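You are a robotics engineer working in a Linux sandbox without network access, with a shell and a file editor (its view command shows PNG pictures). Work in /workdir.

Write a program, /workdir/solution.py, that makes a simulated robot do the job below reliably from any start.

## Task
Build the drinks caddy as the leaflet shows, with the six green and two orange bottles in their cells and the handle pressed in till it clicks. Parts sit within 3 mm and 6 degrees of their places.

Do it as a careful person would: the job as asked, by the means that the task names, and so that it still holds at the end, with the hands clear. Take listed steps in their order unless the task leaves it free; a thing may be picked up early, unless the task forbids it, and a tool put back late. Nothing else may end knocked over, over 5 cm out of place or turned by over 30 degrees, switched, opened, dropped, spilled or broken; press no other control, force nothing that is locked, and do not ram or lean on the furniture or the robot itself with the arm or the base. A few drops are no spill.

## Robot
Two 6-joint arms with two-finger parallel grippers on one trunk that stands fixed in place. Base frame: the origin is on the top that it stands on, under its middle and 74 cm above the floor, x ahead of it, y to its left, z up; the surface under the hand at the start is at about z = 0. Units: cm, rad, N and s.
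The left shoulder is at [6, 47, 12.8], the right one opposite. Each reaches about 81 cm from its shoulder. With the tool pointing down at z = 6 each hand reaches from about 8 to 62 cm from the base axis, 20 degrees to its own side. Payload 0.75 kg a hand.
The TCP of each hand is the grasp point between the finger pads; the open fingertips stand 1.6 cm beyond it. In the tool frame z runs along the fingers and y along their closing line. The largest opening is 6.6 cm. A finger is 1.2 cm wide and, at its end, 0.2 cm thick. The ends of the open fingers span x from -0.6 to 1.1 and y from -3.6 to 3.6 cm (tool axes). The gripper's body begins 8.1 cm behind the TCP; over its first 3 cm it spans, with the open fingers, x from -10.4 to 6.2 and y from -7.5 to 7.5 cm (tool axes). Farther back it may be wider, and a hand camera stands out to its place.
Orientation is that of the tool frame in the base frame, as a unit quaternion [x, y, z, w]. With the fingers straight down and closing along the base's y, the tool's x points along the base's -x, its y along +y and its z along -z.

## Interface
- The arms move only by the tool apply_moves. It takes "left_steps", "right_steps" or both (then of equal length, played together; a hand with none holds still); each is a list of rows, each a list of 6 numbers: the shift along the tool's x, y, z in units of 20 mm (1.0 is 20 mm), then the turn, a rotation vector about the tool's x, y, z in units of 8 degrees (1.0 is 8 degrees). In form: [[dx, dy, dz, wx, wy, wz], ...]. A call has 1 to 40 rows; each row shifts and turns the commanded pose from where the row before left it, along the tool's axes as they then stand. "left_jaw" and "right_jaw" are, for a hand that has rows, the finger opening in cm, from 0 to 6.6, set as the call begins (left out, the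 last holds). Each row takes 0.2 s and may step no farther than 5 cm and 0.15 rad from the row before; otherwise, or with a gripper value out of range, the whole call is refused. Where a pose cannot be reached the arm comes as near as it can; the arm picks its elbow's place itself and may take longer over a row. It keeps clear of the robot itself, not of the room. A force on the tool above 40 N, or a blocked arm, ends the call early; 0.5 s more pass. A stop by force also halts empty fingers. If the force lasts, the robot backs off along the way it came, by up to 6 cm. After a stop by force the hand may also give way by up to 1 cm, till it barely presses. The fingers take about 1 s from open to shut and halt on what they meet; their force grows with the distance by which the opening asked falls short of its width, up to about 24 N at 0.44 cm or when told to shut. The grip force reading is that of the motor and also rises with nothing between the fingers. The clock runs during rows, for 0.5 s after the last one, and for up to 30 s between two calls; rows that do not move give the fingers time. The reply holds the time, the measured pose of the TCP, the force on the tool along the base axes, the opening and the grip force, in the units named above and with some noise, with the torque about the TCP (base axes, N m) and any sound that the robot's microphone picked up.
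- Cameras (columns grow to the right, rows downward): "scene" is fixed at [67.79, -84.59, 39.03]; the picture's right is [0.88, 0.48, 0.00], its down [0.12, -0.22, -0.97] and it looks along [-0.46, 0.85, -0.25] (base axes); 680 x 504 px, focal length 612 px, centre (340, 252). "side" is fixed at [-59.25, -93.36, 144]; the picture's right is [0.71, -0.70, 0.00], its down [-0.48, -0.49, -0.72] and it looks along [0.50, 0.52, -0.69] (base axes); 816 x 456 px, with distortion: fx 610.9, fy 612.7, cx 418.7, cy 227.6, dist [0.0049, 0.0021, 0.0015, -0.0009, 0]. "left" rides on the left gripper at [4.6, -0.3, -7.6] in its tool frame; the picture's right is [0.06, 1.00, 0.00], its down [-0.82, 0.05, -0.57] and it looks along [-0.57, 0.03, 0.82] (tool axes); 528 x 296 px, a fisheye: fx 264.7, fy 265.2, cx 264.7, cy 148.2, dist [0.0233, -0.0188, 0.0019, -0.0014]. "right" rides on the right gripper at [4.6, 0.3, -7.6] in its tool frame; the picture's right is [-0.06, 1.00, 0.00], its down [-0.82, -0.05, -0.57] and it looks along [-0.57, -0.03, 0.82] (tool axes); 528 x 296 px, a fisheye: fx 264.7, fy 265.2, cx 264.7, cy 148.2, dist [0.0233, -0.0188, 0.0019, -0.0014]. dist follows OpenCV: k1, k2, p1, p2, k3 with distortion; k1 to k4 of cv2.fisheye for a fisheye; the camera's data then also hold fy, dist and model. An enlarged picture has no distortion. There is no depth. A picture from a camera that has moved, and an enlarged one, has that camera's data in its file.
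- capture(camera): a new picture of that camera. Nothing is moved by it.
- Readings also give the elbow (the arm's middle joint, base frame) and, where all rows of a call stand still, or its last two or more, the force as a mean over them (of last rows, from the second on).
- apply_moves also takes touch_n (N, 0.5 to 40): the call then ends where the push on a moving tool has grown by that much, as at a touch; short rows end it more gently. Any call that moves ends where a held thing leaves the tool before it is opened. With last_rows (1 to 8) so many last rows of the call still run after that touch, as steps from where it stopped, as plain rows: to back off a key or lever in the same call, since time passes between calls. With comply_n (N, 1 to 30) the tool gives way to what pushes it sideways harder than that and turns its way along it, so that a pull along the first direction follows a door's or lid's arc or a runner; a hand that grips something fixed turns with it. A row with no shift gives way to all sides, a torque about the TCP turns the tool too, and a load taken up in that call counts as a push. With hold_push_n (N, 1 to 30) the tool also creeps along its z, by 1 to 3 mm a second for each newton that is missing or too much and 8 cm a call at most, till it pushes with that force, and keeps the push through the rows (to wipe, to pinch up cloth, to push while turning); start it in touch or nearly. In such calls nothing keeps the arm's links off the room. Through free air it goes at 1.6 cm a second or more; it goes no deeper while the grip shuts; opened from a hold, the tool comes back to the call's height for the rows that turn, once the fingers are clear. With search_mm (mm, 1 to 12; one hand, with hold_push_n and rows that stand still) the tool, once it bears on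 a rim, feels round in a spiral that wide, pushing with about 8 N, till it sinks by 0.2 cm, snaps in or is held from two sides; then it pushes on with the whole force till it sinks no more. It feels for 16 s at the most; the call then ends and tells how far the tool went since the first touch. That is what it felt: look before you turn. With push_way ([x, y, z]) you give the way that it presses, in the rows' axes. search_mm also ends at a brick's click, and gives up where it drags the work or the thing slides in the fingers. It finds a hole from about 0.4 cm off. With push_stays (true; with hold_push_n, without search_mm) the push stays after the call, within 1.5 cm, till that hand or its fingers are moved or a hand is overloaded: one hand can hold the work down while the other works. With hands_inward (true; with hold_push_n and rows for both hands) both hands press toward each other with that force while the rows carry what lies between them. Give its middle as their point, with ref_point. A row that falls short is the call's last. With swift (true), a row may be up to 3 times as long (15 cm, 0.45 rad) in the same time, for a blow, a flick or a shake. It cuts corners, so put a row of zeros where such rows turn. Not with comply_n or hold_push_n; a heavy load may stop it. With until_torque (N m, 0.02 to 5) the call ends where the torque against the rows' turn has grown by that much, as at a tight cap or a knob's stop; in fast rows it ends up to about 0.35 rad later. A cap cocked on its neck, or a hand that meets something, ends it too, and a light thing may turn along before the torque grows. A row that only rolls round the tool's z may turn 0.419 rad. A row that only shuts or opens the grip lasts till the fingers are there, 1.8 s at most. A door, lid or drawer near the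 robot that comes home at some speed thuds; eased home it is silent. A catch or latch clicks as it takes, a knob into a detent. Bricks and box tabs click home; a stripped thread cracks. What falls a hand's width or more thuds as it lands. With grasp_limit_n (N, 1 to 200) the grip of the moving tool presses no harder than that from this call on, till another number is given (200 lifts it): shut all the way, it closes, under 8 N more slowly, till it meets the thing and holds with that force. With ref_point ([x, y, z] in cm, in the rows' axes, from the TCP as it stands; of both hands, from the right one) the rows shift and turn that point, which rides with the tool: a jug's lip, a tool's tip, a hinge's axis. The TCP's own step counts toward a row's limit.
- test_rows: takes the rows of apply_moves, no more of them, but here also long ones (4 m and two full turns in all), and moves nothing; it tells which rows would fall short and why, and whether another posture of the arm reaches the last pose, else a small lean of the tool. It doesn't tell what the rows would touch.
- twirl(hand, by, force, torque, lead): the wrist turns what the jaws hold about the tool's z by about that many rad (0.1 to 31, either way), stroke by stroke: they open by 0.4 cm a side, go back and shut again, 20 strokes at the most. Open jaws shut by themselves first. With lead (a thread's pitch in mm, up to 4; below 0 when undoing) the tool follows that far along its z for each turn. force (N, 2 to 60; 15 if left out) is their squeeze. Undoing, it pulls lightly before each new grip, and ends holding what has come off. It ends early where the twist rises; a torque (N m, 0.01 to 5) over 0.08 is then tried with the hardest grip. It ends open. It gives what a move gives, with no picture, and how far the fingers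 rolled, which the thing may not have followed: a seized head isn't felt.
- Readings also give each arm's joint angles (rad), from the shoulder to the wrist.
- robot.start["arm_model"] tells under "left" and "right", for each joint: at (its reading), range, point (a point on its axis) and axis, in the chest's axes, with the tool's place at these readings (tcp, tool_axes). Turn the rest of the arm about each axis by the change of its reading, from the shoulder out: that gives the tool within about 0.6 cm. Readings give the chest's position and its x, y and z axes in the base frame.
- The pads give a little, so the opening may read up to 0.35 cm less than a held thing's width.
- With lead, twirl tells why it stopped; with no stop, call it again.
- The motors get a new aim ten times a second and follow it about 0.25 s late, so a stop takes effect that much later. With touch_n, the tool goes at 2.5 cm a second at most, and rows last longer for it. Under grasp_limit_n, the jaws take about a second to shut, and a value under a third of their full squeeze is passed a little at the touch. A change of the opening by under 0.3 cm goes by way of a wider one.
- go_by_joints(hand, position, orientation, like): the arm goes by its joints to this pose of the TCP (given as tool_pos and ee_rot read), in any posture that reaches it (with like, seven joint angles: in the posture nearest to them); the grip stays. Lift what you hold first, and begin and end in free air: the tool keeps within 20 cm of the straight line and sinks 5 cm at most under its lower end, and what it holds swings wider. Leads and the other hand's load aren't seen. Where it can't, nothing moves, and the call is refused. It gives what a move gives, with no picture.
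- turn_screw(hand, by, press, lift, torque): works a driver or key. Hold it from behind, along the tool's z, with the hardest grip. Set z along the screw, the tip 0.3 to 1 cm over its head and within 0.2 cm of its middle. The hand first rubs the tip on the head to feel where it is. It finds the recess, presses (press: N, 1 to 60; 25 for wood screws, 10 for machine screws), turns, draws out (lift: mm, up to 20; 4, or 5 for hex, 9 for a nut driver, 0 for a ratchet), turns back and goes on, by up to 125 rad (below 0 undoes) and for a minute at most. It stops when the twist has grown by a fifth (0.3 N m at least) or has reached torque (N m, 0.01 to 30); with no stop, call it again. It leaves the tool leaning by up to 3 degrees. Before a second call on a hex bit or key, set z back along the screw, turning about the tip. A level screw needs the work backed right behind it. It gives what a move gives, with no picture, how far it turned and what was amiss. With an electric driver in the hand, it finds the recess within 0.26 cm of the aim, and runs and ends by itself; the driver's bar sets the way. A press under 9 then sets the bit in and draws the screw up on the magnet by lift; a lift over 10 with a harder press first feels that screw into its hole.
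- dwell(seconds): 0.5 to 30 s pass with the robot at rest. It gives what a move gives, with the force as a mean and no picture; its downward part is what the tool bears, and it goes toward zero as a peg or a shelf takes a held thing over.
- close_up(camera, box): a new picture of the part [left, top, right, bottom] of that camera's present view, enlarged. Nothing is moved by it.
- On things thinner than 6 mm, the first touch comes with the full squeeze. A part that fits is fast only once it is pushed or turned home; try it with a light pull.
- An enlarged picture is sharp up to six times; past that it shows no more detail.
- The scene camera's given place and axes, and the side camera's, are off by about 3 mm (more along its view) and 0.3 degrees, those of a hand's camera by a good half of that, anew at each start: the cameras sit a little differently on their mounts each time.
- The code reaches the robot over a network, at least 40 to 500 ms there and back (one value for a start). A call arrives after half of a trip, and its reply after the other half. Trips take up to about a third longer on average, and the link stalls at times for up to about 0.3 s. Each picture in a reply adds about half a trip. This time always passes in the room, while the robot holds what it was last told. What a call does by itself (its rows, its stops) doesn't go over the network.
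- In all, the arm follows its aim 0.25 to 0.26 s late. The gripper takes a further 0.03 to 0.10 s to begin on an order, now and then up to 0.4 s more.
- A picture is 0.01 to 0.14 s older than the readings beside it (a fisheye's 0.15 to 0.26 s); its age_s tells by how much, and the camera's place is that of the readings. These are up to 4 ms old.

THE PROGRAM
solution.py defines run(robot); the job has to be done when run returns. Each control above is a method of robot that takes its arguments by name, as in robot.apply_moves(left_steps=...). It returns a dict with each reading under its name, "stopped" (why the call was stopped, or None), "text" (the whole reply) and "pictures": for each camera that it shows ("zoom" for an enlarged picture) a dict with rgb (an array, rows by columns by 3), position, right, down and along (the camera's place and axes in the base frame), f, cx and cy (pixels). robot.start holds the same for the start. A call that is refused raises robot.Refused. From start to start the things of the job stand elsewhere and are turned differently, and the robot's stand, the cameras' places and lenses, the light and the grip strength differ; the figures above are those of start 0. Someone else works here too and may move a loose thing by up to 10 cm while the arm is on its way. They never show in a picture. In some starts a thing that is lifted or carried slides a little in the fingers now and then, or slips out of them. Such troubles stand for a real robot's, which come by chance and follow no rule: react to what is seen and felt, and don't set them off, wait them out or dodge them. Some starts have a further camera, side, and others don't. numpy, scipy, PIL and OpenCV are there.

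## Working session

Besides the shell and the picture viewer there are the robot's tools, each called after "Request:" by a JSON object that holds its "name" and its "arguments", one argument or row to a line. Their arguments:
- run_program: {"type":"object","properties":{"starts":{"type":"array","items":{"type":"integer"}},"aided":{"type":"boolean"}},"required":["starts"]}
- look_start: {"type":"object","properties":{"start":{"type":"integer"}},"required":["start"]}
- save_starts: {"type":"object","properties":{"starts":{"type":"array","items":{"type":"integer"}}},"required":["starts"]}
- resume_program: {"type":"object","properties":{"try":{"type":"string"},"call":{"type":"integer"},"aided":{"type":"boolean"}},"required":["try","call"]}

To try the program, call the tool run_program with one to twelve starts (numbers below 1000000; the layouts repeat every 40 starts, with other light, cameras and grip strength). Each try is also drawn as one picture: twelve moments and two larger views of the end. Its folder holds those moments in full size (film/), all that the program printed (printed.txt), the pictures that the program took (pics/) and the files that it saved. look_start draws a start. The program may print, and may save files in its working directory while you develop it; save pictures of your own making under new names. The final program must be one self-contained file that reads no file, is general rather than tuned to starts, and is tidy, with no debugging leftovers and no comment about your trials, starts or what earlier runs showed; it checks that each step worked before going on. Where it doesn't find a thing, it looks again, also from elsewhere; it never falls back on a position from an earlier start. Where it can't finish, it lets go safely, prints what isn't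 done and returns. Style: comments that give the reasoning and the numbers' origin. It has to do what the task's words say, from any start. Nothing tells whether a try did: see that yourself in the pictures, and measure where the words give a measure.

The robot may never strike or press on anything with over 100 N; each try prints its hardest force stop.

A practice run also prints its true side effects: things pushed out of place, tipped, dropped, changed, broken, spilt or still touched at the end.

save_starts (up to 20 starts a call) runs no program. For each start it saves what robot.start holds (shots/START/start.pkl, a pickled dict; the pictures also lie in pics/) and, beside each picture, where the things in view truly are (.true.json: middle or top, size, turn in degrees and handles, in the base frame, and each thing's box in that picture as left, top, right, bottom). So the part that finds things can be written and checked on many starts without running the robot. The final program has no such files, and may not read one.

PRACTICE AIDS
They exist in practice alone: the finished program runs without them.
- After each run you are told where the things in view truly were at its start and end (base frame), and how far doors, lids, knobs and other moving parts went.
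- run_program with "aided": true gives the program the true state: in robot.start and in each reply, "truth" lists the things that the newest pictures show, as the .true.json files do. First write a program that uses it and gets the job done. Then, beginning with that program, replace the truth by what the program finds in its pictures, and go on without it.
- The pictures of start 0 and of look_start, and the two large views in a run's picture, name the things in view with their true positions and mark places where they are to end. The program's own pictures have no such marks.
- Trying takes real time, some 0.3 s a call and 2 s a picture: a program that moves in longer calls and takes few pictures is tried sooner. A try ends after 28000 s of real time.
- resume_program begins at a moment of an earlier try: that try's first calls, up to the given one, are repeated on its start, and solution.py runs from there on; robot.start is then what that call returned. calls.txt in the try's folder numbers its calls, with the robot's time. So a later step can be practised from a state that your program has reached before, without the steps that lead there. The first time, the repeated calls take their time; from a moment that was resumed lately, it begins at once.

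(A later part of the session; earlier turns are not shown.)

```bash
cd /workdir && cat src/f_* src/g_* src/h_*
```

```text
# --------------------------------------------------------------------------
# Moving an arm
# --------------------------------------------------------------------------

OPEN = 6.6
BACK_OFF = pose(-6.5 * Z)       # where the tool stands before a grip and after letting go
# How far each joint stays behind its command, fitted to readings: through friction, and through
# weight for each cm of the hand's lever about it. The shoulder's friction grows with its load.
FRICTION_LAG = np.array([0.0045, 0.0, 0.0065, 0.0025, 0.0025, 0.003])
SAG = np.array([0, 4.4, 3.0, 6.0, 4.0, 0]) * 1e-4
SAG_A_KILO = np.array([0, 4.0, 2.0, 14.0, 10.0, 0]) * 1e-4
LAG_A_SAG = np.array([0, 0.52, 0.05, 0, 0, 0])
JOINT_SLACK = 0.05              # room kept to the joint limits, for that lag and for sag
BRISK, CAREFUL, SLOW = 3.5, 1.2, 0.4        # cm a row at the fastest point of a move


class Trouble(Exception):
    """A step did not work out."""


class Arm:
    def __init__(self, robot, side, estimator):
        self.robot, self.side = robot, side
        self.kinematics = Kinematics(robot.start["arm_model"][side], np.array(robot.start["chest position"]))
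        self.tool = Tool(estimator, self.kinematics)
        self.other = self.held = None
        self.hold = Node(estimator, pose(), evenly(0, 0), self.tool)    # how the held thing has slid
        self.read(robot.start)
        self.opening = OPEN
        self.command, self.anchored = self.tool.angles, False
        self.clicked = False
        self.bias = np.zeros(6)         # command less reading, beyond the expected sag and friction
        self.lead = np.zeros(6)         # which way each joint last turned

    def read(self, reply):
        # The tool's pose is read more finely than the joints are.
        self.tool.read(self.kinematics.solve(pose(reply[self.side + "_tool_pos"] - self.kinematics.shoulder,
                                                  Rotation.from_quat(reply[self.side + "_ee_rot"]).as_matrix())))
        self.width = reply[self.side + "_width"]
        self.force = np.array(reply[self.side + "_ft_force"])

    def solve(self, tools):
        """The readings at which the tool truly has these poses."""
        return self.kinematics.solve(inverse(self.tool.parent.pose) @ tools) - self.tool.offsets

    def reaches(self, angles, spare=0.0):
        return self.kinematics.slack(angles) > JOINT_SLACK + spare

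    def balls(self, angles=None, opening=None, load=None):
        """The arm as balls, for each row of angles; load is more balls, in the tool frame."""
        angles = np.atleast_2d(self.tool.angles if angles is None else angles)
        tool, points, axes = self.kinematics.chain(angles + self.tool.offsets)
        hand = hand_balls(self.width if opening is None else opening)
        hand = hand if load is None else np.vstack([hand, load])
        elbow, wrist = points[2][:, None], points[4][:, None]
        corner = 0.96 * elbow - self.kinematics.crook * np.cross(axes[1][:, None], elbow)
        share = np.arange(1, 8)[:, None] / 7
        centres = np.hstack([apply(tool, hand[:, :3]), wrist + share * (elbow - wrist), share[2:] * corner])
        radii = np.r_[hand[:, 3], LINK_RADII]
        return np.dstack([apply(self.tool.parent.pose, centres), np.broadcast_to(radii, centres.shape[:2])])

    def load(self):
        """The held thing's balls in the tool frame."""
        if self.held:
            return moved_balls(self.hold.local @ self.held.local, self.held.shape.balls)
        return None

    def holding_at(self, frame):
        """The tool pose that gives the held thing this pose."""
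        return frame @ inverse(self.hold.local @ self.held.local)

    def timing(self, first, last, pace):
        """Shares of the way from one posture to another, one a row, easing in and out."""
        tools = self.kinematics.chain(np.linspace(first, last, 9))[0]
        length = 8 * norm(np.diff(tools[:, :3, 3], axis=0), axis=1).max()
        swing = 8 * norm(turn_vector(inverse(tools[:-1, :3, :3]) @ tools[1:, :3, :3]), axis=1).max()
        # A turn counts at a lever of 32 cm, which keeps brisk rows under the limit of 0.15 rad.
        count = 1 + int(np.pi / 2 * max(length, 32 * swing, 25 * np.abs(last - first).max()) / pace)
        return (1 - np.cos(np.pi * np.arange(1, count + 1) / count)) / 2

    def anchor(self):
        """A small move to a pose given outright: rows count from the last pose commanded, which no reading tells."""
        inward = unit((self.kinematics.shoulder - self.tool.pose[:3, 3]) * (1, 1, 0))
        angles = self.solve(shifted(self.tool.pose, 0.5 * (Z + inward)))
        given = shifted(self.kinematics.chain(angles)[0], self.kinematics.shoulder)
        with contextlib.suppress(self.robot.Refused):
            self.take_in(self.robot.go_by_joints(hand=self.side, position=given[:3, 3].tolist(),
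                                                 orientation=Rotation.from_matrix(given[:3, :3]).as_quat().tolist(),
                                                 like=np.insert(angles * self.kinematics.signs, 2, 0).tolist()))
            self.command, self.anchored, self.bias = angles, True, np.zeros(6)

    def follow(self, postures, pace):
        """Goes through postures by the joints, slowing at each so that no corner is cut."""
        ends = [self.tool.angles] + list(postures)
        self.play(np.vstack([a + self.timing(a, b, pace)[:, None] * (b - a) for a, b in zip(ends, ends[1:])]))

    def glide(self, tool, pace=CAREFUL, free=True):
        """Takes the tool straight to a pose; free tells that it will touch nothing there."""
        shares = self.timing(self.tool.angles, self.solve(tool), pace)
        path = self.solve(np.array([blend(self.tool.pose, tool, share) for share in shares]))
        jump = np.abs(np.diff(path, axis=0, prepend=[self.tool.angles])).max()
        if not self.reaches(path, -0.6 * JOINT_SLACK).all() or jump > 0.5:
            raise Trouble("the %s arm can't reach that far" % self.side)
        self.play(path, free)

    def settle(self, tool, tolerance, tries=4):
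        """Repeats a short move till the readings show the tool there."""
        for _ in range(tries):
            miss = twist_of(inverse(tool) @ self.tool.pose)
            note('  settle', miss[:3], miss[3:] / DEG)  #DEV
            if norm(miss[:3]) < tolerance and norm(miss[3:]) < tolerance / 12:
                break
            self.glide(tool, SLOW)

    def sway(self, path):
        """Adds to a path a wiggle of the held thing's foot, along and across it, by the joints that bear no weight."""
        rows, light, reach = np.arange(1, len(path) + 1), [0, 3, 4, 5], self.held.shape.half[0]
        shifts = np.c_[0.15 * np.sin(rows * np.pi / 2), 0.18 * np.sin(rows * np.pi / 3), np.zeros((len(rows), 4))]
        jacobian = adjoint(inverse(self.hold.local @ self.held.local)) @ self.tool.own_jacobian()
        jacobian = (jacobian * np.array([[1], [1], [1], [3], [reach], [reach]]))[:, light]
        path[:, light] += shifts @ jacobian @ inverse(jacobian.T @ jacobian + np.diag([200, 25, 25, 25]))
        return path

    def play(self, path, free=True):
        """Makes the readings follow a path: each joint's command leads it by its sag and friction."""
        tools, points, axes = self.kinematics.chain(path)
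        hand, load = (np.cross(axes, tools[:, :3, 3] - back * tools[:, :3, 2] - points)[..., 2].T for back in (10, 0))
        sags = hand * SAG + load * SAG_A_KILO * (self.held.handling.mass if self.held else 0)
        commands = []
        for step, angles, sag in zip(np.diff(path, axis=0, prepend=[self.tool.angles]), path, sags):
            self.lead = np.clip(self.lead + step / 0.0015, -1, 1)
            commands.append(angles + sag + self.bias + self.lead * (FRICTION_LAG + LAG_A_SAG * np.abs(sag)))
        travel = np.abs(path[-1] - self.tool.angles)
        self.send(commands + commands[-1:])             # a still row, as pictures are a little old
        self.lead *= 0.5
        if free:
            self.bias += 0.3 * (path[-1] - self.tool.angles)
        # The offsets change a little with the posture.
        self.tool.loosen(np.full(6, 0.0001 + 0.0004 * np.sqrt(min(travel.max(), 1.0))))

    def rows(self, commands):
        """Joint commands as the robot takes them: steps of the tool, in units of 2 cm and 8 degrees."""
        tools = self.kinematics.chain(np.vstack([self.command, commands]))[0]
        return {self.side + "_steps": [(twist_of(step) / evenly(2.0, 8 * DEG)).tolist()
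                                       for step in inverse(tools[:-1]) @ tools[1:]]}

    def guarded(self, tool):
        """Whether the robot would stop short of this pose to keep clear of itself."""
        path = np.vstack([np.linspace(self.command, self.solve(tool @ BACK_OFF), 12), self.solve(tool)])
        text = self.robot.test_rows(**self.rows(path))["text"]
        note('  guard?', text)  #DEV
        return "robot's body" in text and "%d (" % len(path) in text

    def send(self, commands):
        for first in range(0, len(commands), 40):
            batch = commands[first:first + 40]
            self.take_in(self.robot.apply_moves(**self.rows(batch), **{self.side + "_jaw": self.opening}))
            self.command = batch[-1]

    def take_in(self, reply):
        self.read(reply)
        self.other.read(reply)          # an arm at rest creeps on toward its command
        self.clicked |= "snap" in reply["text"] or "click" in reply["text"]
        if "heard" in reply["text"]: note('  HEARD', [k for k in reply if "heard" in k])  #DEV
        if reply["stopped"] or "out of reach" in reply["text"]:
            # The robot now counts its rows from about where the tool has got to.
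            self.command, self.anchored = self.tool.angles, False
            note('STOP', [l for l in reply['text'].split('\n') if not l.startswith(('left_', 'right_', 'chest'))], self.force, self.width)  #DEV
            raise Trouble("the %s arm stopped: %s" % (self.side, reply["stopped"] or "out of reach"))

    def set_jaws(self, opening):
        """Opens or shuts the fingers; the still rows outlast their delay and their second of travel."""
        self.opening = opening
        self.send([self.command] * 6)

    def grips(self, part):
        """Whether the opening is that of the part, which the pads make seem up to 0.35 narrower."""
        return -0.45 < self.width - part.handling.width < 0.3


# --------------------------------------------------------------------------
# The world as the robot knows it: things, cameras and what is in the way
# --------------------------------------------------------------------------

# The robot's own fixed parts as balls: the two arm bases, and the mast that leans back between them.
FIXED_BALLS = np.array([(6, y, z, r) for y in (-47, 47) for z, r in ((1, 9.0), (11, 4.5))]
                       + [(0, 0, 2, 6.0), (-0.5, 0, 8, 4.0)]
                       + [(-0.27 * (z - 6), 0, z, 3.0) for z in range(13, 80, 5)])


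class Seat:
    """A place for a part: a pose in a holder, or on the table, and how deep the part goes in there."""

    def __init__(self, holder, local, depth):
        self.holder, self.local, self.depth = holder, local, depth

    @property
    def pose(self):
        return self.holder.pose @ self.local if self.holder else self.local


class Thing(Node):
    def __init__(self, estimator, name, shape, handling):
        super().__init__(estimator, pose(), evenly(0, 0))
        self.name, self.shape, self.handling = name, shape, handling
        self.placed, self.seat = False, None

    @property
    def known(self):
        return self.placed and (not self.parent or self.parent.known)

    def put(self, local, sigma, parent=None):
        self.reset(local, sigma, parent)
        self.placed, self.seat = True, None

    def put_in(self, seat, turning=pose()):
        self.put(seat.local @ turning, (0.15, 0.08, 0.03, 0.02, 0.004, 0.008), seat.holder)    # the play in a slot
        self.seat = seat

    def points(self):
        return apply(self.pose, self.shape.balls[:, :3])

    def overlaps(self, points):
        """Whether a good share of the points lie within its bounds."""
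        return (np.abs(apply(inverse(self.pose), points) - self.shape.middle) < self.shape.half).all(1).mean() > 0.25


def camera_pose(picture):
    axes = Rotation.from_matrix(np.c_[picture["right"], picture["down"], picture["along"]])
    return pose(picture["position"], axes.as_matrix())


class Camera(Node):
    def __init__(self, estimator, name, picture, arm):
        self.name, self.arm, self.lens = name, arm, Lens(picture)
        self.table_tints = []
        # The uncertainties are those stated for the cameras' mounts.
        if arm:
            super().__init__(estimator, inverse(arm.tool.pose) @ camera_pose(picture), evenly(0.15, 0.004), arm.tool)
        else:
            super().__init__(estimator, camera_pose(picture), (0.35, 0.35, 0.8, 0.006, 0.006, 0.006))

    def learn_tint(self, picture):
        """Notes the table's tint: that of the lightest spots where the table lies between the arms."""
        spots = np.array(list(itertools.product(range(10, 50, 2), range(-46, 48, 2), [0])))
        pixels = self.lens.project(apply(inverse(camera_pose(picture)), spots))
        pixels = pixels[self.lens.shows(pixels)]
        if len(pixels):
            rgb = sample(cv2.blur(np.float32(picture["rgb"]), (3, 3)), pixels[None])[0]
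            self.table_tints.append(tints(rgb[rgb.sum(1) >= 0.8 * np.percentile(rgb.sum(1), 90)]))


class View(Picture):
    """A picture, with how the arms stood when it was taken."""

    def __init__(self, picture, camera, postures):
        super().__init__(picture, np.median(np.vstack(camera.table_tints), axis=0))
        self.camera, self.postures = camera, postures


class World:
    def __init__(self, robot):
        self.robot, self.estimator = robot, Estimator()
        self.arms = [Arm(robot, side, self.estimator) for side in ("left", "right")]
        self.arms[0].other, self.arms[1].other = self.arms[::-1]
        sides = {arm.side: arm for arm in self.arms}
        self.cameras = {name: Camera(self.estimator, name, picture, sides.get(name))
                        for name, picture in robot.start["pictures"].items()}
        self.fixed_cameras = [camera for camera in self.cameras.values() if not camera.arm]
        self.things = []
        self.caddy = self.add("caddy", caddy_shape())
        self.rack = self.add("divider holder", rack_shape())
        self.stand = self.add("handle holder", stand_shape())
        self.handle = self.add("handle", handle_shape(), HANDLE_HANDLING)
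        self.long = self.add("long divider", divider_shape(LONG_HALF, (-PITCH, 0, PITCH), True), LONG_HANDLING)
        self.shorts = [self.add("short divider", divider_shape(SHORT_HALF, (0,), False), SHORT_HANDLING) for _ in range(3)]
        self.greens = [self.add("green bottle", BottleShape("green"), BOTTLE_HANDLING) for _ in range(6)]
        self.oranges = [self.add("orange bottle", BottleShape("orange"), BOTTLE_HANDLING) for _ in range(2)]
        self.leaflet = self.add("leaflet", leaflet_shape())
        self.handle.put_in(Seat(self.stand, pose(BOARD * Z), 3.2))
        for plate, y in zip([self.long] + self.shorts, RACK_PLACES):
            plate.put_in(Seat(self.rack, pose((0, y, BOARD)), 1.8))

    def add(self, name, shape, handling=None):
        self.things.append(Thing(self.estimator, name, shape, handling))
        return self.things[-1]

    def known(self, but=()):
        return [thing for thing in self.things if thing.known and thing not in but]

    def missing(self):
        return [thing for thing in self.things if not thing.known and thing is not self.leaflet]

    def free_standing(self):
        return [thing for thing in self.known([self.leaflet]) if not thing.parent]

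    def contents(self, holder):
        return [thing for thing in self.things if holder and thing.parent is holder and thing.placed]

    def robot_balls(self):
        return np.vstack([FIXED_BALLS] + [arm.balls()[0] for arm in self.arms])

    def gaps(self, balls, more_balls, but=(), floor=True):
        """Each ball's distance from the table, the walls, the things and some other balls."""
        centres, radii = balls[..., :3].reshape(-1, 3), balls[..., 3].ravel()
        things = self.known(but)
        # Walls stand close behind the table's far and left edges, so the room is
        # taken to end with the leaflet, the outermost thing, or just past the left arm's base.
        corner = np.maximum((72, 61), self.leaflet.points().max(0)[:2] + 1)
        others = np.vstack([FIXED_BALLS, more_balls])
        gaps = np.minimum(np.minimum(centres[:, 2] if floor else np.inf, (corner - centres[:, :2]).min(1)),
                          (cdist(centres, others[:, :3]) - others[:, 3]).min(1))
        for thing in things:
            local = apply(inverse(thing.pose), centres)
            near = (np.abs(local - thing.shape.middle) - thing.shape.half).max(1) < radii + 5
            gaps[near] = np.minimum(gaps[near], thing.shape.distance(local[near]))
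        return np.minimum(gaps - radii, 5).reshape(balls.shape[:-1])

    def hidden(self, eye, points, balls, but=()):
        """Which points the balls or the things hide from an eye."""
        centres, radii = balls[:, :3] - eye, balls[:, 3] + 0.1
        outside = norm(centres, axis=1) > radii
        along = unit(points - eye) @ centres[outside].T
        hidden = ((along > np.sqrt(((centres ** 2).sum(1) - radii ** 2)[outside]))
                  & (along < norm(points - eye, axis=1)[:, None])).any(1)
        for thing in self.known(but):
            back = inverse(thing.pose)
            hidden[~hidden] = thing.shape.hides(apply(back, eye), apply(back, points[~hidden]))
        return hidden

    def shoot(self, camera, points=None):
        """A new view; if points are given, enlarged round them, and None if they are out of sight."""
        box = None
        if points is not None:
            local = apply(inverse(camera.pose), points)
            pixels = camera.lens.project(local)
            seen = camera.lens.shows(pixels) & ~self.hidden(camera.pose[:3, 3], points, self.robot_balls(), self.things)
            if not seen.any():
                return None
            box = camera.lens.box_round(pixels[seen], 3.5 * camera.lens.focus[0] / np.median(norm(local[seen], axis=1)))
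        if box:
            picture = self.robot.close_up(camera=camera.name, box=box)["pictures"]["zoom"]
        else:
            picture = self.robot.capture(camera=camera.name)["pictures"][camera.name]
        return View(picture, camera, [arm.tool.angles for arm in self.arms])

    @contextlib.contextmanager
    def as_in(self, view):
        """Reckons, for a while, with the arms where they were for an earlier view."""
        now = [arm.tool.angles for arm in self.arms]
        for arm, angles in zip(self.arms, view.postures):
            arm.tool.read(angles)
        try:
            yield
        finally:
            for arm, angles in zip(self.arms, now):
                arm.tool.read(angles)

    def hider(self, camera, thing):
        eye, frame, balls = camera.pose[:3, 3], thing.pose, self.robot_balls()
        return lambda points: self.hidden(eye, apply(frame, points), balls, [thing])

    def sight(self, view, thing):
        """How many points of a thing's outline a view should show."""
        with self.as_in(view):
            placed = inverse(view.camera.pose) @ thing.pose
            return len(Trace(view.lens, thing.shape, placed, self.hider(view.camera, thing)).pixels)

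    def match(self, view, thing):
        with self.as_in(view):
            placed, _, spread = self.estimator.relation(view.camera, thing)
            return match_outline(view, thing.shape, placed, spread + np.diag(evenly(0.02, 0.001) ** 2),
                                 self.hider(view.camera, thing))

    def accept(self, view, thing, match):
        with self.as_in(view):
            self.estimator.update(view.camera, thing, match)


# --------------------------------------------------------------------------
# Finding things: colours seen from many sides suggest places on the table,
# and a place is believed once the thing's outline fits there
# --------------------------------------------------------------------------

TABLE_GRID = np.stack(np.meshgrid(np.arange(-4.0, 84), np.arange(-72.0, 80), 0.0, indexing="ij"), -1)[:, :, 0]
# Support is the share of an outline that lies on edges: 0.45 to 0.9 for true ones, up to about 0.3 for false ones.
GOOD_SUPPORT, FAIR_SUPPORT = 0.4, 0.33
FEWEST_POINTS = 20


def colour_evidence(world, views, colour, points):
    """Near 1 where all views show the colour at the points, below 0 where some show the bare table."""
    suits = bare = 0
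    for view in views:
        with world.as_in(view):
            pixels = view.lens.project(apply(inverse(view.camera.pose), points))
        shown = view.lens.shows(pixels)
        suits = suits + shown * sample(view.colours[colour], pixels)
        bare = bare + shown * sample(view.colours["table"], pixels)
    return (suits - 2 * bare) / (suits + 2 * bare + 1)


def likely_places(world, views, colour, points, weights, yaws):
    """Yields the poses on the table that give these points the most evidence of a colour, best first."""
    layers = points[:, 2] // 3
    scores = np.zeros((len(yaws),) + TABLE_GRID.shape[:2])
    reach = int(norm(points[:, :2], axis=1).max()) + 1.5
    for layer in np.unique(layers):
        mine = layers == layer
        evidence = colour_evidence(world, views, colour, TABLE_GRID + points[mine, 2].mean() * Z)
        for score, yaw in zip(scores, yaws):
            x, y, _ = apply(flat_pose(0, 0, yaw), points[mine]).T
            kernel = np.histogram2d(x, y, np.arange(-reach, reach + 1), weights=weights[mine])[0]
            score += cv2.filter2D(evidence, -1, kernel / np.abs(weights).sum(), borderType=cv2.BORDER_CONSTANT)
    while scores.max() > 0.1:
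        best, row, column = np.unravel_index(scores.argmax(), scores.shape)
        x, y, _ = TABLE_GRID[row, column]
        note('  place', colour, x, y, yaws[best] / DEG, scores.max())  #DEV
        yield flat_pose(x, y, yaws[best])
        alike = np.abs(wrap(yaws - yaws[best])) < 25 * DEG
        scores[alike[:, None, None] & (norm(TABLE_GRID - (x, y, 0), axis=2) < 3.5)] = -1


def refine(world, views, things):
    """Fits things to views, the plainest sight first. Gives the outlines' mean support."""
    sights = [(world.sight(view, thing), view, thing) for view in views for thing in things]
    found, total = 0.0, 10.0            # a few points alone prove nothing
    for count, view, thing in sorted(sights, key=lambda sight: -sight[0]):
        match = world.match(view, thing) if count >= FEWEST_POINTS else None
        if match:
            found, total = found + match.support * match.count, total + match.count
            keep('match', view.camera.name, thing.name, match.support, match.count)  #DEV
            if match.support > GOOD_SUPPORT:
                world.accept(view, thing, match)
    return found / total


def find(world, views, missing):
    """Finds things of one kind that stand on the table, with what they hold."""
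    shape, contents = missing[0].shape, world.contents(missing[0])
    points = np.vstack([shape.balls[:, :3]] + [apply(part.local, part.shape.balls[:, :3])
                                               for part in contents if part.shape.colour == shape.colour])
    # Of the turns that look the same, a thing that was seen before keeps the nearest.
    yaws = yaw_of(missing[0].pose) + np.arange(-shape.period / 2, shape.period / 2, 6 * DEG)
    places = likely_places(world, views, shape.colour, points, np.ones(len(points)), yaws)
    failures = 0
    while missing and failures < 6:
        place = next(places, None)
        if place is None:
            break
        if any(thing.overlaps(apply(place, points)) for thing in world.known([world.leaflet])):
            continue
        before = world.estimator.snapshot()
        missing[0].put(place, standing(1.2, 5 * DEG))
        support = refine(world, views, missing[:1] + contents)
        note('  found?', missing[0].name, support, missing[0].pose[:3, 3], yaw_of(missing[0].pose) / DEG)  #DEV
        if support > FAIR_SUPPORT:
            missing.pop(0)
        else:
            world.estimator.restore(before)
            failures += 1


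def find_leaflet(world, views):
    """The leaflet is only an obstacle, so its colour places it well enough: white, with table before and beside it."""
    sheet = [(19.3 * (z / 26.5 - 0.5), y, z) for y in range(-20, 21) for z in (1, 4)]
    around = [(-11.5, y, 0) for y in range(-20, 21)] + [(x, y, 0) for x in range(-10, 0) for y in (-25, -23, 23)]
    weights = np.r_[np.ones(len(sheet)), -np.ones(len(around))]
    places = likely_places(world, views, "white", np.array(sheet + around), weights, np.arange(-9, 10, 3) * DEG)
    place = next(places, None)
    if place is not None:
        world.leaflet.put(place, standing(0, 0))


def find_missing(world, views):
    """Looks for every thing whose place isn't known; the caddy first, as it calibrates the cameras best."""
    for things in ([world.caddy], [world.stand], [world.rack], world.greens, world.oranges):
        if not all(thing.placed for thing in things):
            find(world, views, [thing for thing in things if not thing.placed])
    if not world.leaflet.known:
        find_leaflet(world, views)


def track(world, views, thing, loose, sigmas):
    """Refits a thing that may have shifted at the loose node, and tells whether it was found.

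    The sigmas widen; a wider one is believed only where it fits clearly better.
    """
    before = after = world.estimator.snapshot()
    best = -1.0
    for sigma in sigmas:
        world.estimator.restore(before)
        loose.loosen(sigma)
        support = refine(world, views, [thing])
        note('  track', thing.name, sigma[0], support)  #DEV
        if support > max(best + 0.06, FAIR_SUPPORT):
            best, after = support, world.estimator.snapshot()
    world.estimator.restore(after)
    return best > 0


def confirm(world, views, things, nudge=0.05):
    """Follows small shifts of things on the table, and forgets the places of those that should show but don't."""
    for thing in things:
        sights = np.array([world.sight(view, thing) for view in views])
        if sights[sights >= FEWEST_POINTS].sum() > 2.5 * FEWEST_POINTS:
            thing.placed = track(world, views, thing, thing, (standing(nudge, nudge / 12), standing(1.2, 0.08)))
            if not thing.placed: note('GONE', thing.name, thing.pose[:3, 3], sights)  #DEV
```

```bash
cd /workdir && cat src/i_*
```

```text
# --------------------------------------------------------------------------
# Planning: ways through the clutter, grips, and posts to watch from
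# --------------------------------------------------------------------------

LEVERS = np.array([45, 40, 35, 22, 22, 14])     # about how far a radian of each joint moves the hand, cm
NO_BALLS = np.zeros((0, 4))
HOVER = 2.8                                     # height over a seat's mouth at which a part is lined up
EASY = 8.0                                      # a move that costs less is made without seeking a detour
OVERHEAD = FLOOR + BOTTLE_HEIGHT + 1.7          # a level that clears every bottle


def effort(first, second):
    return norm((second - first) * LEVERS, axis=-1)


def postures_near(arm, angles, count, spread, rng):
    """Postures above and around a given one; a held thing stays upright in them."""
    tool = arm.tool.parent.pose @ arm.kinematics.chain(angles + arm.tool.offsets)[0]
    inward = unit((arm.kinematics.shoulder - tool[:3, 3]) * (1, 1, 0))
    size, up, back, stray = rng.random((4, count, 1))
    # The first ones lie straight up, or up and toward the shoulder, where there is more reach.
    size[:16], stray[:16] = 1, 0
    up[:16, 0], back[:16, 0] = np.array(list(itertools.product((0.15, 0.35, 0.6, 0.85), (0, 0.45, 0.7, 1)))).T
    shift = spread * size * (up * Z + 0.7 * back ** 2 * inward + 0.5 * stray * rng.normal(size=(count, 3)))
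    near = arm.solve(pose(tool[:3, 3] + shift, turn(size * stray * rng.normal(size=(count, 1)) * Z) @ tool[:3, :3]))
    if not arm.held:
        near[::3] = (angles + spread * size * (0.5 * stray * rng.normal(size=(count, 6)) - np.eye(6)[1]) / LEVERS)[::3]
    return np.vstack([angles, near[arm.reaches(near)]])


def route(world, arm, goal):
    """Postures that lead to the goal by a short way with room to spare; None if there is no way."""
    ends, rng = np.array([arm.tool.angles, goal]), np.random.default_rng(0)
    others, load, opening = arm.other.balls()[0], arm.load(), max(arm.width, arm.opening)
    end_room = world.gaps(arm.balls(ends, opening, load), others, [arm.held]).min(1)
    # Things may have been moved, so high ways are safer, above all while one is missing.
    level, caution = (28, 1.0) if world.missing() else (OVERHEAD, 0.1)

    def cost(first, second):
        length = effort(first, second)
        path = np.linspace(first, second, 2 + int(length / 1.5))
        balls = arm.balls(path, opening, load)
        gaps = world.gaps(balls, others, [arm.held]).min(1)
        # Only next to an end may the way be as tight as that end is.
        if (gaps < np.minimum(0.8, (end_room - 0.25 + 0.05 * effort(path[:, None], ends)).min(1))).any():
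            return np.inf
        lowest = (balls[..., 2] - balls[..., 3])[:, :-len(LINK_RADII)].min(1)
        strain = 2 * np.maximum(3.5 - gaps, 0) ** 2 + caution * np.maximum(level - lowest, 0)
        if arm.held:
            upright = (arm.kinematics.chain(path)[0] @ arm.held.local)[:, 2, 2]
            strain += 30 * np.maximum(0.95 - upright, 0)
        return length * (1 + strain.mean())

    for count, spread in ((50, 25), (160, 40)):
        outs, ins = (postures_near(arm, end, count, spread, rng) for end in ends)
        legs = np.add.outer([cost(ends[0], via) for via in outs], [cost(via, goal) for via in ins])
        legs[1:] += 4                   # each stop on the way costs a little
        legs[:, 1:] += 4
        bounds = legs + effort(outs[:, None], ins)
        best, vias = np.inf, None
        # Raised vias are likelier to see each other, so they are tried sooner.
        heights = np.add.outer(*(arm.kinematics.chain(side)[0][:, 2, 3] for side in (outs, ins)))
        for index in np.r_[0, np.argsort(bounds, None)[:count], np.argsort(bounds - 3 * heights, None)[:2 * count]]:
            a, b = np.unravel_index(index, bounds.shape)
            if bounds[a, b] < best:
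                total = legs[a, b] + cost(outs[a], ins[b])
                if total < best:
                    best, vias = total, [outs[a]] * bool(a) + [ins[b]] * bool(b) + [goal]
        if vias:
            note('  route', arm.side, len(vias), best, effort(*ends), end_room, min(world.gaps(arm.balls(np.linspace(a, b, 30), opening, load), others, [arm.held]).min() for a, b in zip([ends[0]] + vias, vias)))  #DEV
            return vias
    return None


class Handling:
    """How a kind of part is held."""

    def __init__(self, grips, width, opening, mass, sway_rows):
        """grips: (place in the part, roll about its x, lean in the fingers' plane in degrees, cost)."""
        self.grips = np.array([pose(place, turn(roll * DEG * X) @ turn((180 - lean) * DEG * Y))
                               for place, roll, lean, _ in grips])
        self.costs = np.array([cost + (lean / 30) ** 2 for _, _, lean, cost in grips])
        self.width, self.opening, self.mass, self.sway_rows = width, opening, mass, sway_rows


# A plate pivots easily between the pads, and less so the deeper it is held. The short
# dividers are held beside their middle, where the long one will cross.
LONG_HANDLING = Handling([((x, 0, z), 0, lean, 0.3 * abs(x) + 0.5 * (z - 3.2))
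                          for x in (0, -3.2, 3.2) for z in (3.2, 5.5) for lean in range(-50, 51, 10)],
                         width=PLATE_THICKNESS, opening=2.8, mass=0.06, sway_rows=36)
SHORT_HANDLING = Handling([((x, 0, z), 0, lean, abs(x) - 3 + z - 4.8)
                           for x in (-3, 3, -3.8, 3.8) for z in (4.8, 5.6, 6.4) for lean in range(-60, 61, 10)],
                          width=PLATE_THICKNESS, opening=2.2, mass=0.03, sway_rows=36)
# A bottle hangs by its cap, which leaves room for the fingers among full cells.
BOTTLE_HANDLING = Handling([((0, 0, BOTTLE_HEIGHT - 0.6), 0, lean, 0.5 * (lean < 0)) for lean in range(-80, 81, 10)],
                           width=2 * CAP_RADIUS, opening=5.6, mass=0.3, sway_rows=12)
# The handle is held in the middle of its bar, from above or, for more reach, from the side.
HANDLE_HANDLING = Handling([((x, 0, BAR_LEVEL), roll, lean, 1.0 * bool(roll) + (x / 2.5) ** 2) for x in (0, -2, 2, -4, 4, -6, 6)
                            for roll in (0, -90, 90) for lean in range(-70, 71, 10)],
                           width=1.8, opening=5.0, mass=0.12, sway_rows=36)


def grip_costs(world, arm, part, seat):
    """How awkward each grip is on a part in a seat, and lifted out of it.

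    Gives the costs and, for each, the best of the turns that leave the part looking the same.
    """
    handling, frame, rise = part.handling, seat.pose, seat.depth + HOVER
    turns = flat_pose(0, 0, np.arange(0, 2 * np.pi - 0.01, part.shape.period))
    tools = ((frame @ turns)[:, None] @ handling.grips).reshape(-1, 4, 4)
    angles = np.array([arm.solve(station) for station in (tools, tools @ BACK_OFF, shifted(tools, rise * Z))])
    able = arm.reaches(angles, 0.04).all(0) & (np.ptp(angles, axis=0).max(1) < 1.0)
    costs = np.full(len(tools), np.inf)
    if able.any():
        angles = angles[:, able]
        balls = arm.balls(angles.reshape(-1, 6), handling.opening).reshape(3, able.sum(), -1, 4)
        gaps = world.gaps(balls, NO_BALLS, [part]).min(0)
        own = part.shape.distance(apply(inverse(frame), balls[0, ..., :3])) - balls[0, ..., 3]
        body = gaps[:, 2 * len(FINGER_BALLS):].min(1)
        raised = [arm.reaches(arm.solve(shifted(tools[able], (level - frame[2, 3]) * Z))) for level in (13, OVERHEAD, 24)]
        strain = (np.maximum(3 - body, 0) ** 2 + 4 * np.maximum(1 - gaps.min(1), 0) + 0.7 * (3 - np.sum(raised, axis=0))
                  + 10 * np.maximum(0.35 - arm.kinematics.slack(angles).min(0), 0)
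                  + 0.3 * np.abs(angles[0, :, 3]) + 0.15 * np.abs(angles[0, :, 5]))
        costs[able] = np.where((np.minimum(gaps, own).min(1) > 0.2) & (body > 0.5), strain, np.inf)
    costs = costs.reshape(len(turns), -1)
    return costs.min(0), turns[costs.argmin(0)]


def pointing(bearing, lean):
    """Tool axes with the camera facing along a bearing and the fingers leaning that way from straight down."""
    return turn_about(Z, bearing) @ turn_about(Y, np.pi - lean)


def lookouts(world, arm, groups, busy, but):
    """Postures from which a hand's camera sees each group of points, best first.

    busy holds the other arm's balls at each station of its work, first where it is to be watched.
    """
    camera, target = world.cameras[arm.side], np.mean([points.mean(0) for points in groups], axis=0)
    toward = target - arm.kinematics.shoulder
    aside, slope, distance = np.array(list(itertools.product(
        np.arange(-75, 76, 15) * DEG, np.arange(20, 66, 15) * DEG, (32, 40, 50, 62)))).T
    # The view is widest 21 degrees off the fingers' axis, level with their tips.
    axes = pointing(np.arctan2(toward[1], toward[0]) + aside, (90 - 21) * DEG - slope)
    sight = axes @ turn(-21 * DEG * Y)[:, 2]
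    angles = arm.solve(pose(target - distance[:, None] * sight - axes @ camera.local[:3, 3], axes))
    angles = np.vstack([arm.tool.angles, angles[arm.reaches(angles, 0.05)]])
    balls = arm.balls(angles, OPEN)
    tools = arm.tool.parent.pose @ arm.kinematics.chain(angles + arm.tool.offsets)[0]
    free = (world.gaps(balls, np.vstack(busy) + (0, 0, 0, 3)).min(1) > 3) & (tools[:, 2, 3] > OVERHEAD)
    scores = []
    for posture, eye, own in zip(angles[free], tools[free] @ camera.local, balls[free]):
        shares = [(camera.lens.shows(camera.lens.project(apply(inverse(eye), points)))
                   & ~world.hidden(eye[:3, 3], points, np.vstack([own, busy[0], FIXED_BALLS]), but)).mean()
                  for points in groups]
        scores.append(np.prod(shares) ** (1 / len(groups)) - 0.008 * norm(eye[:3, 3] - target)
                      - 0.01 * np.sqrt(effort(posture, arm.tool.angles)))
    note('  lookouts', len(scores), max(scores, default=-9.0))  #DEV
    return angles[free][np.argsort(scores)[::-1]]


class Move:
    """The best way for one arm to bring a part to a seat, from the grips' costs at both ends."""

    def __init__(self, arm, part, seat, taking, leaving):
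        costs = part.handling.costs + taking[0] + leaving[0]
        self.arm, self.part, self.seat = arm, part, seat
        self.choice, self.cost = costs.argmin(), costs.min()
        self.grip = part.handling.grips[self.choice]
        self.taking_turn, self.leaving_turn = taking[1][self.choice], leaving[1][self.choice]

    def grip_pose(self):
        return self.part.pose @ self.taking_turn @ self.grip

    def over_seat(self, height):
        """The part's pose at a height over its seat, or at each of many."""
        return shifted(self.seat.pose @ self.leaving_turn, np.multiply.outer(height, Z))

    def height(self):
        return (inverse(self.seat.pose) @ self.part.pose)[2, 3]


def present_seat(part):
    """Just where a part now stands."""
    return Seat(part.parent, part.local, part.seat.depth if part.seat else 0.0)


def free_spots(world, count):
    """Yields seats for a bottle on the table, roomy and in reach of both arms."""
    spots = TABLE_GRID[14:56:2, 40:104:2].reshape(-1, 3)
    column = np.array([(0, 0, z, BOTTLE_RADIUS) for z in (3, 8, 14)])
    room = world.gaps(np.pad(spots, ((0, 0), (0, 1)))[:, None] + column, NO_BALLS, floor=False).min(1)
    stretch = np.max([norm(spots - arm.kinematics.shoulder * (1, 1, 0), axis=1) for arm in world.arms], axis=0)
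    merit = np.where(room > 2, 2 * room - stretch, -np.inf)
    for _ in range(count):
        if np.isfinite(merit.max()):
            spot = spots[merit.argmax()]
            merit[norm(spots - spot, axis=1) < 7] = -np.inf
            yield Seat(None, pose(spot), 0.0)


def choose_move(world, loose, free, seated, shunned):
    """The next move toward having the loose parts in the free seats; shunned adds to the costs of grips."""
    taking = {(arm, part): grip_costs(world, arm, part, present_seat(part)) for arm in world.arms for part in loose}
    leaving = {(arm, seat): grip_costs(world, arm, loose[0], seat) for arm in world.arms for seat in free}
    for key, (costs, _) in taking.items():
        costs += shunned[key]
    moves = [[min((Move(arm, part, seat, taking[arm, part], leaving[arm, seat]) for arm in world.arms),
                  key=lambda move: move.cost) for seat in free] for part in loose]
    costs = np.array([[move.cost for move in row] for row in moves])
    note('costs', costs.min(1), costs.min(0))  #DEV
    easy = [moves[a][b] for a, b in zip(*linear_sum_assignment(np.minimum(costs, EASY))) if costs[a, b] < EASY]
    if easy:
        # The seat farthest from its arm comes first, before nearer parts stand in the way.
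        return max(easy, key=lambda move: norm(move.seat.pose[:3, 3] - move.arm.kinematics.shoulder))

    # Else two moves may do better than one. A bottle can be set down on the way and gripped
    # anew; a divider can't stand alone, but a seated one can move on and leave it its slot.
    options = [move for row in moves for move in row]
    bottles = loose[0].handling is BOTTLE_HANDLING
    for part, stop in [(loose[0], spot) for spot in free_spots(world, 8)] if bottles else [(p, p.seat) for p in seated]:
        there = {arm: grip_costs(world, arm, part, stop if bottles else present_seat(part)) for arm in world.arms}
        to = min((Move(arm, other, stop, taking[arm, other], there[arm]) for arm, other in taking), key=lambda move: move.cost)
        on = min((Move(arm, part, seat, there[arm], leaving[arm, seat]) for arm, seat in leaving), key=lambda move: move.cost)
        options.append(to if bottles else on)
        options[-1].cost = to.cost + on.cost + 2
    move = min(options, key=lambda move: move.cost)
    if np.isinf(move.cost):
        raise Trouble("no arm can bring the %s to its place" % loose[0].name)
    return move
```

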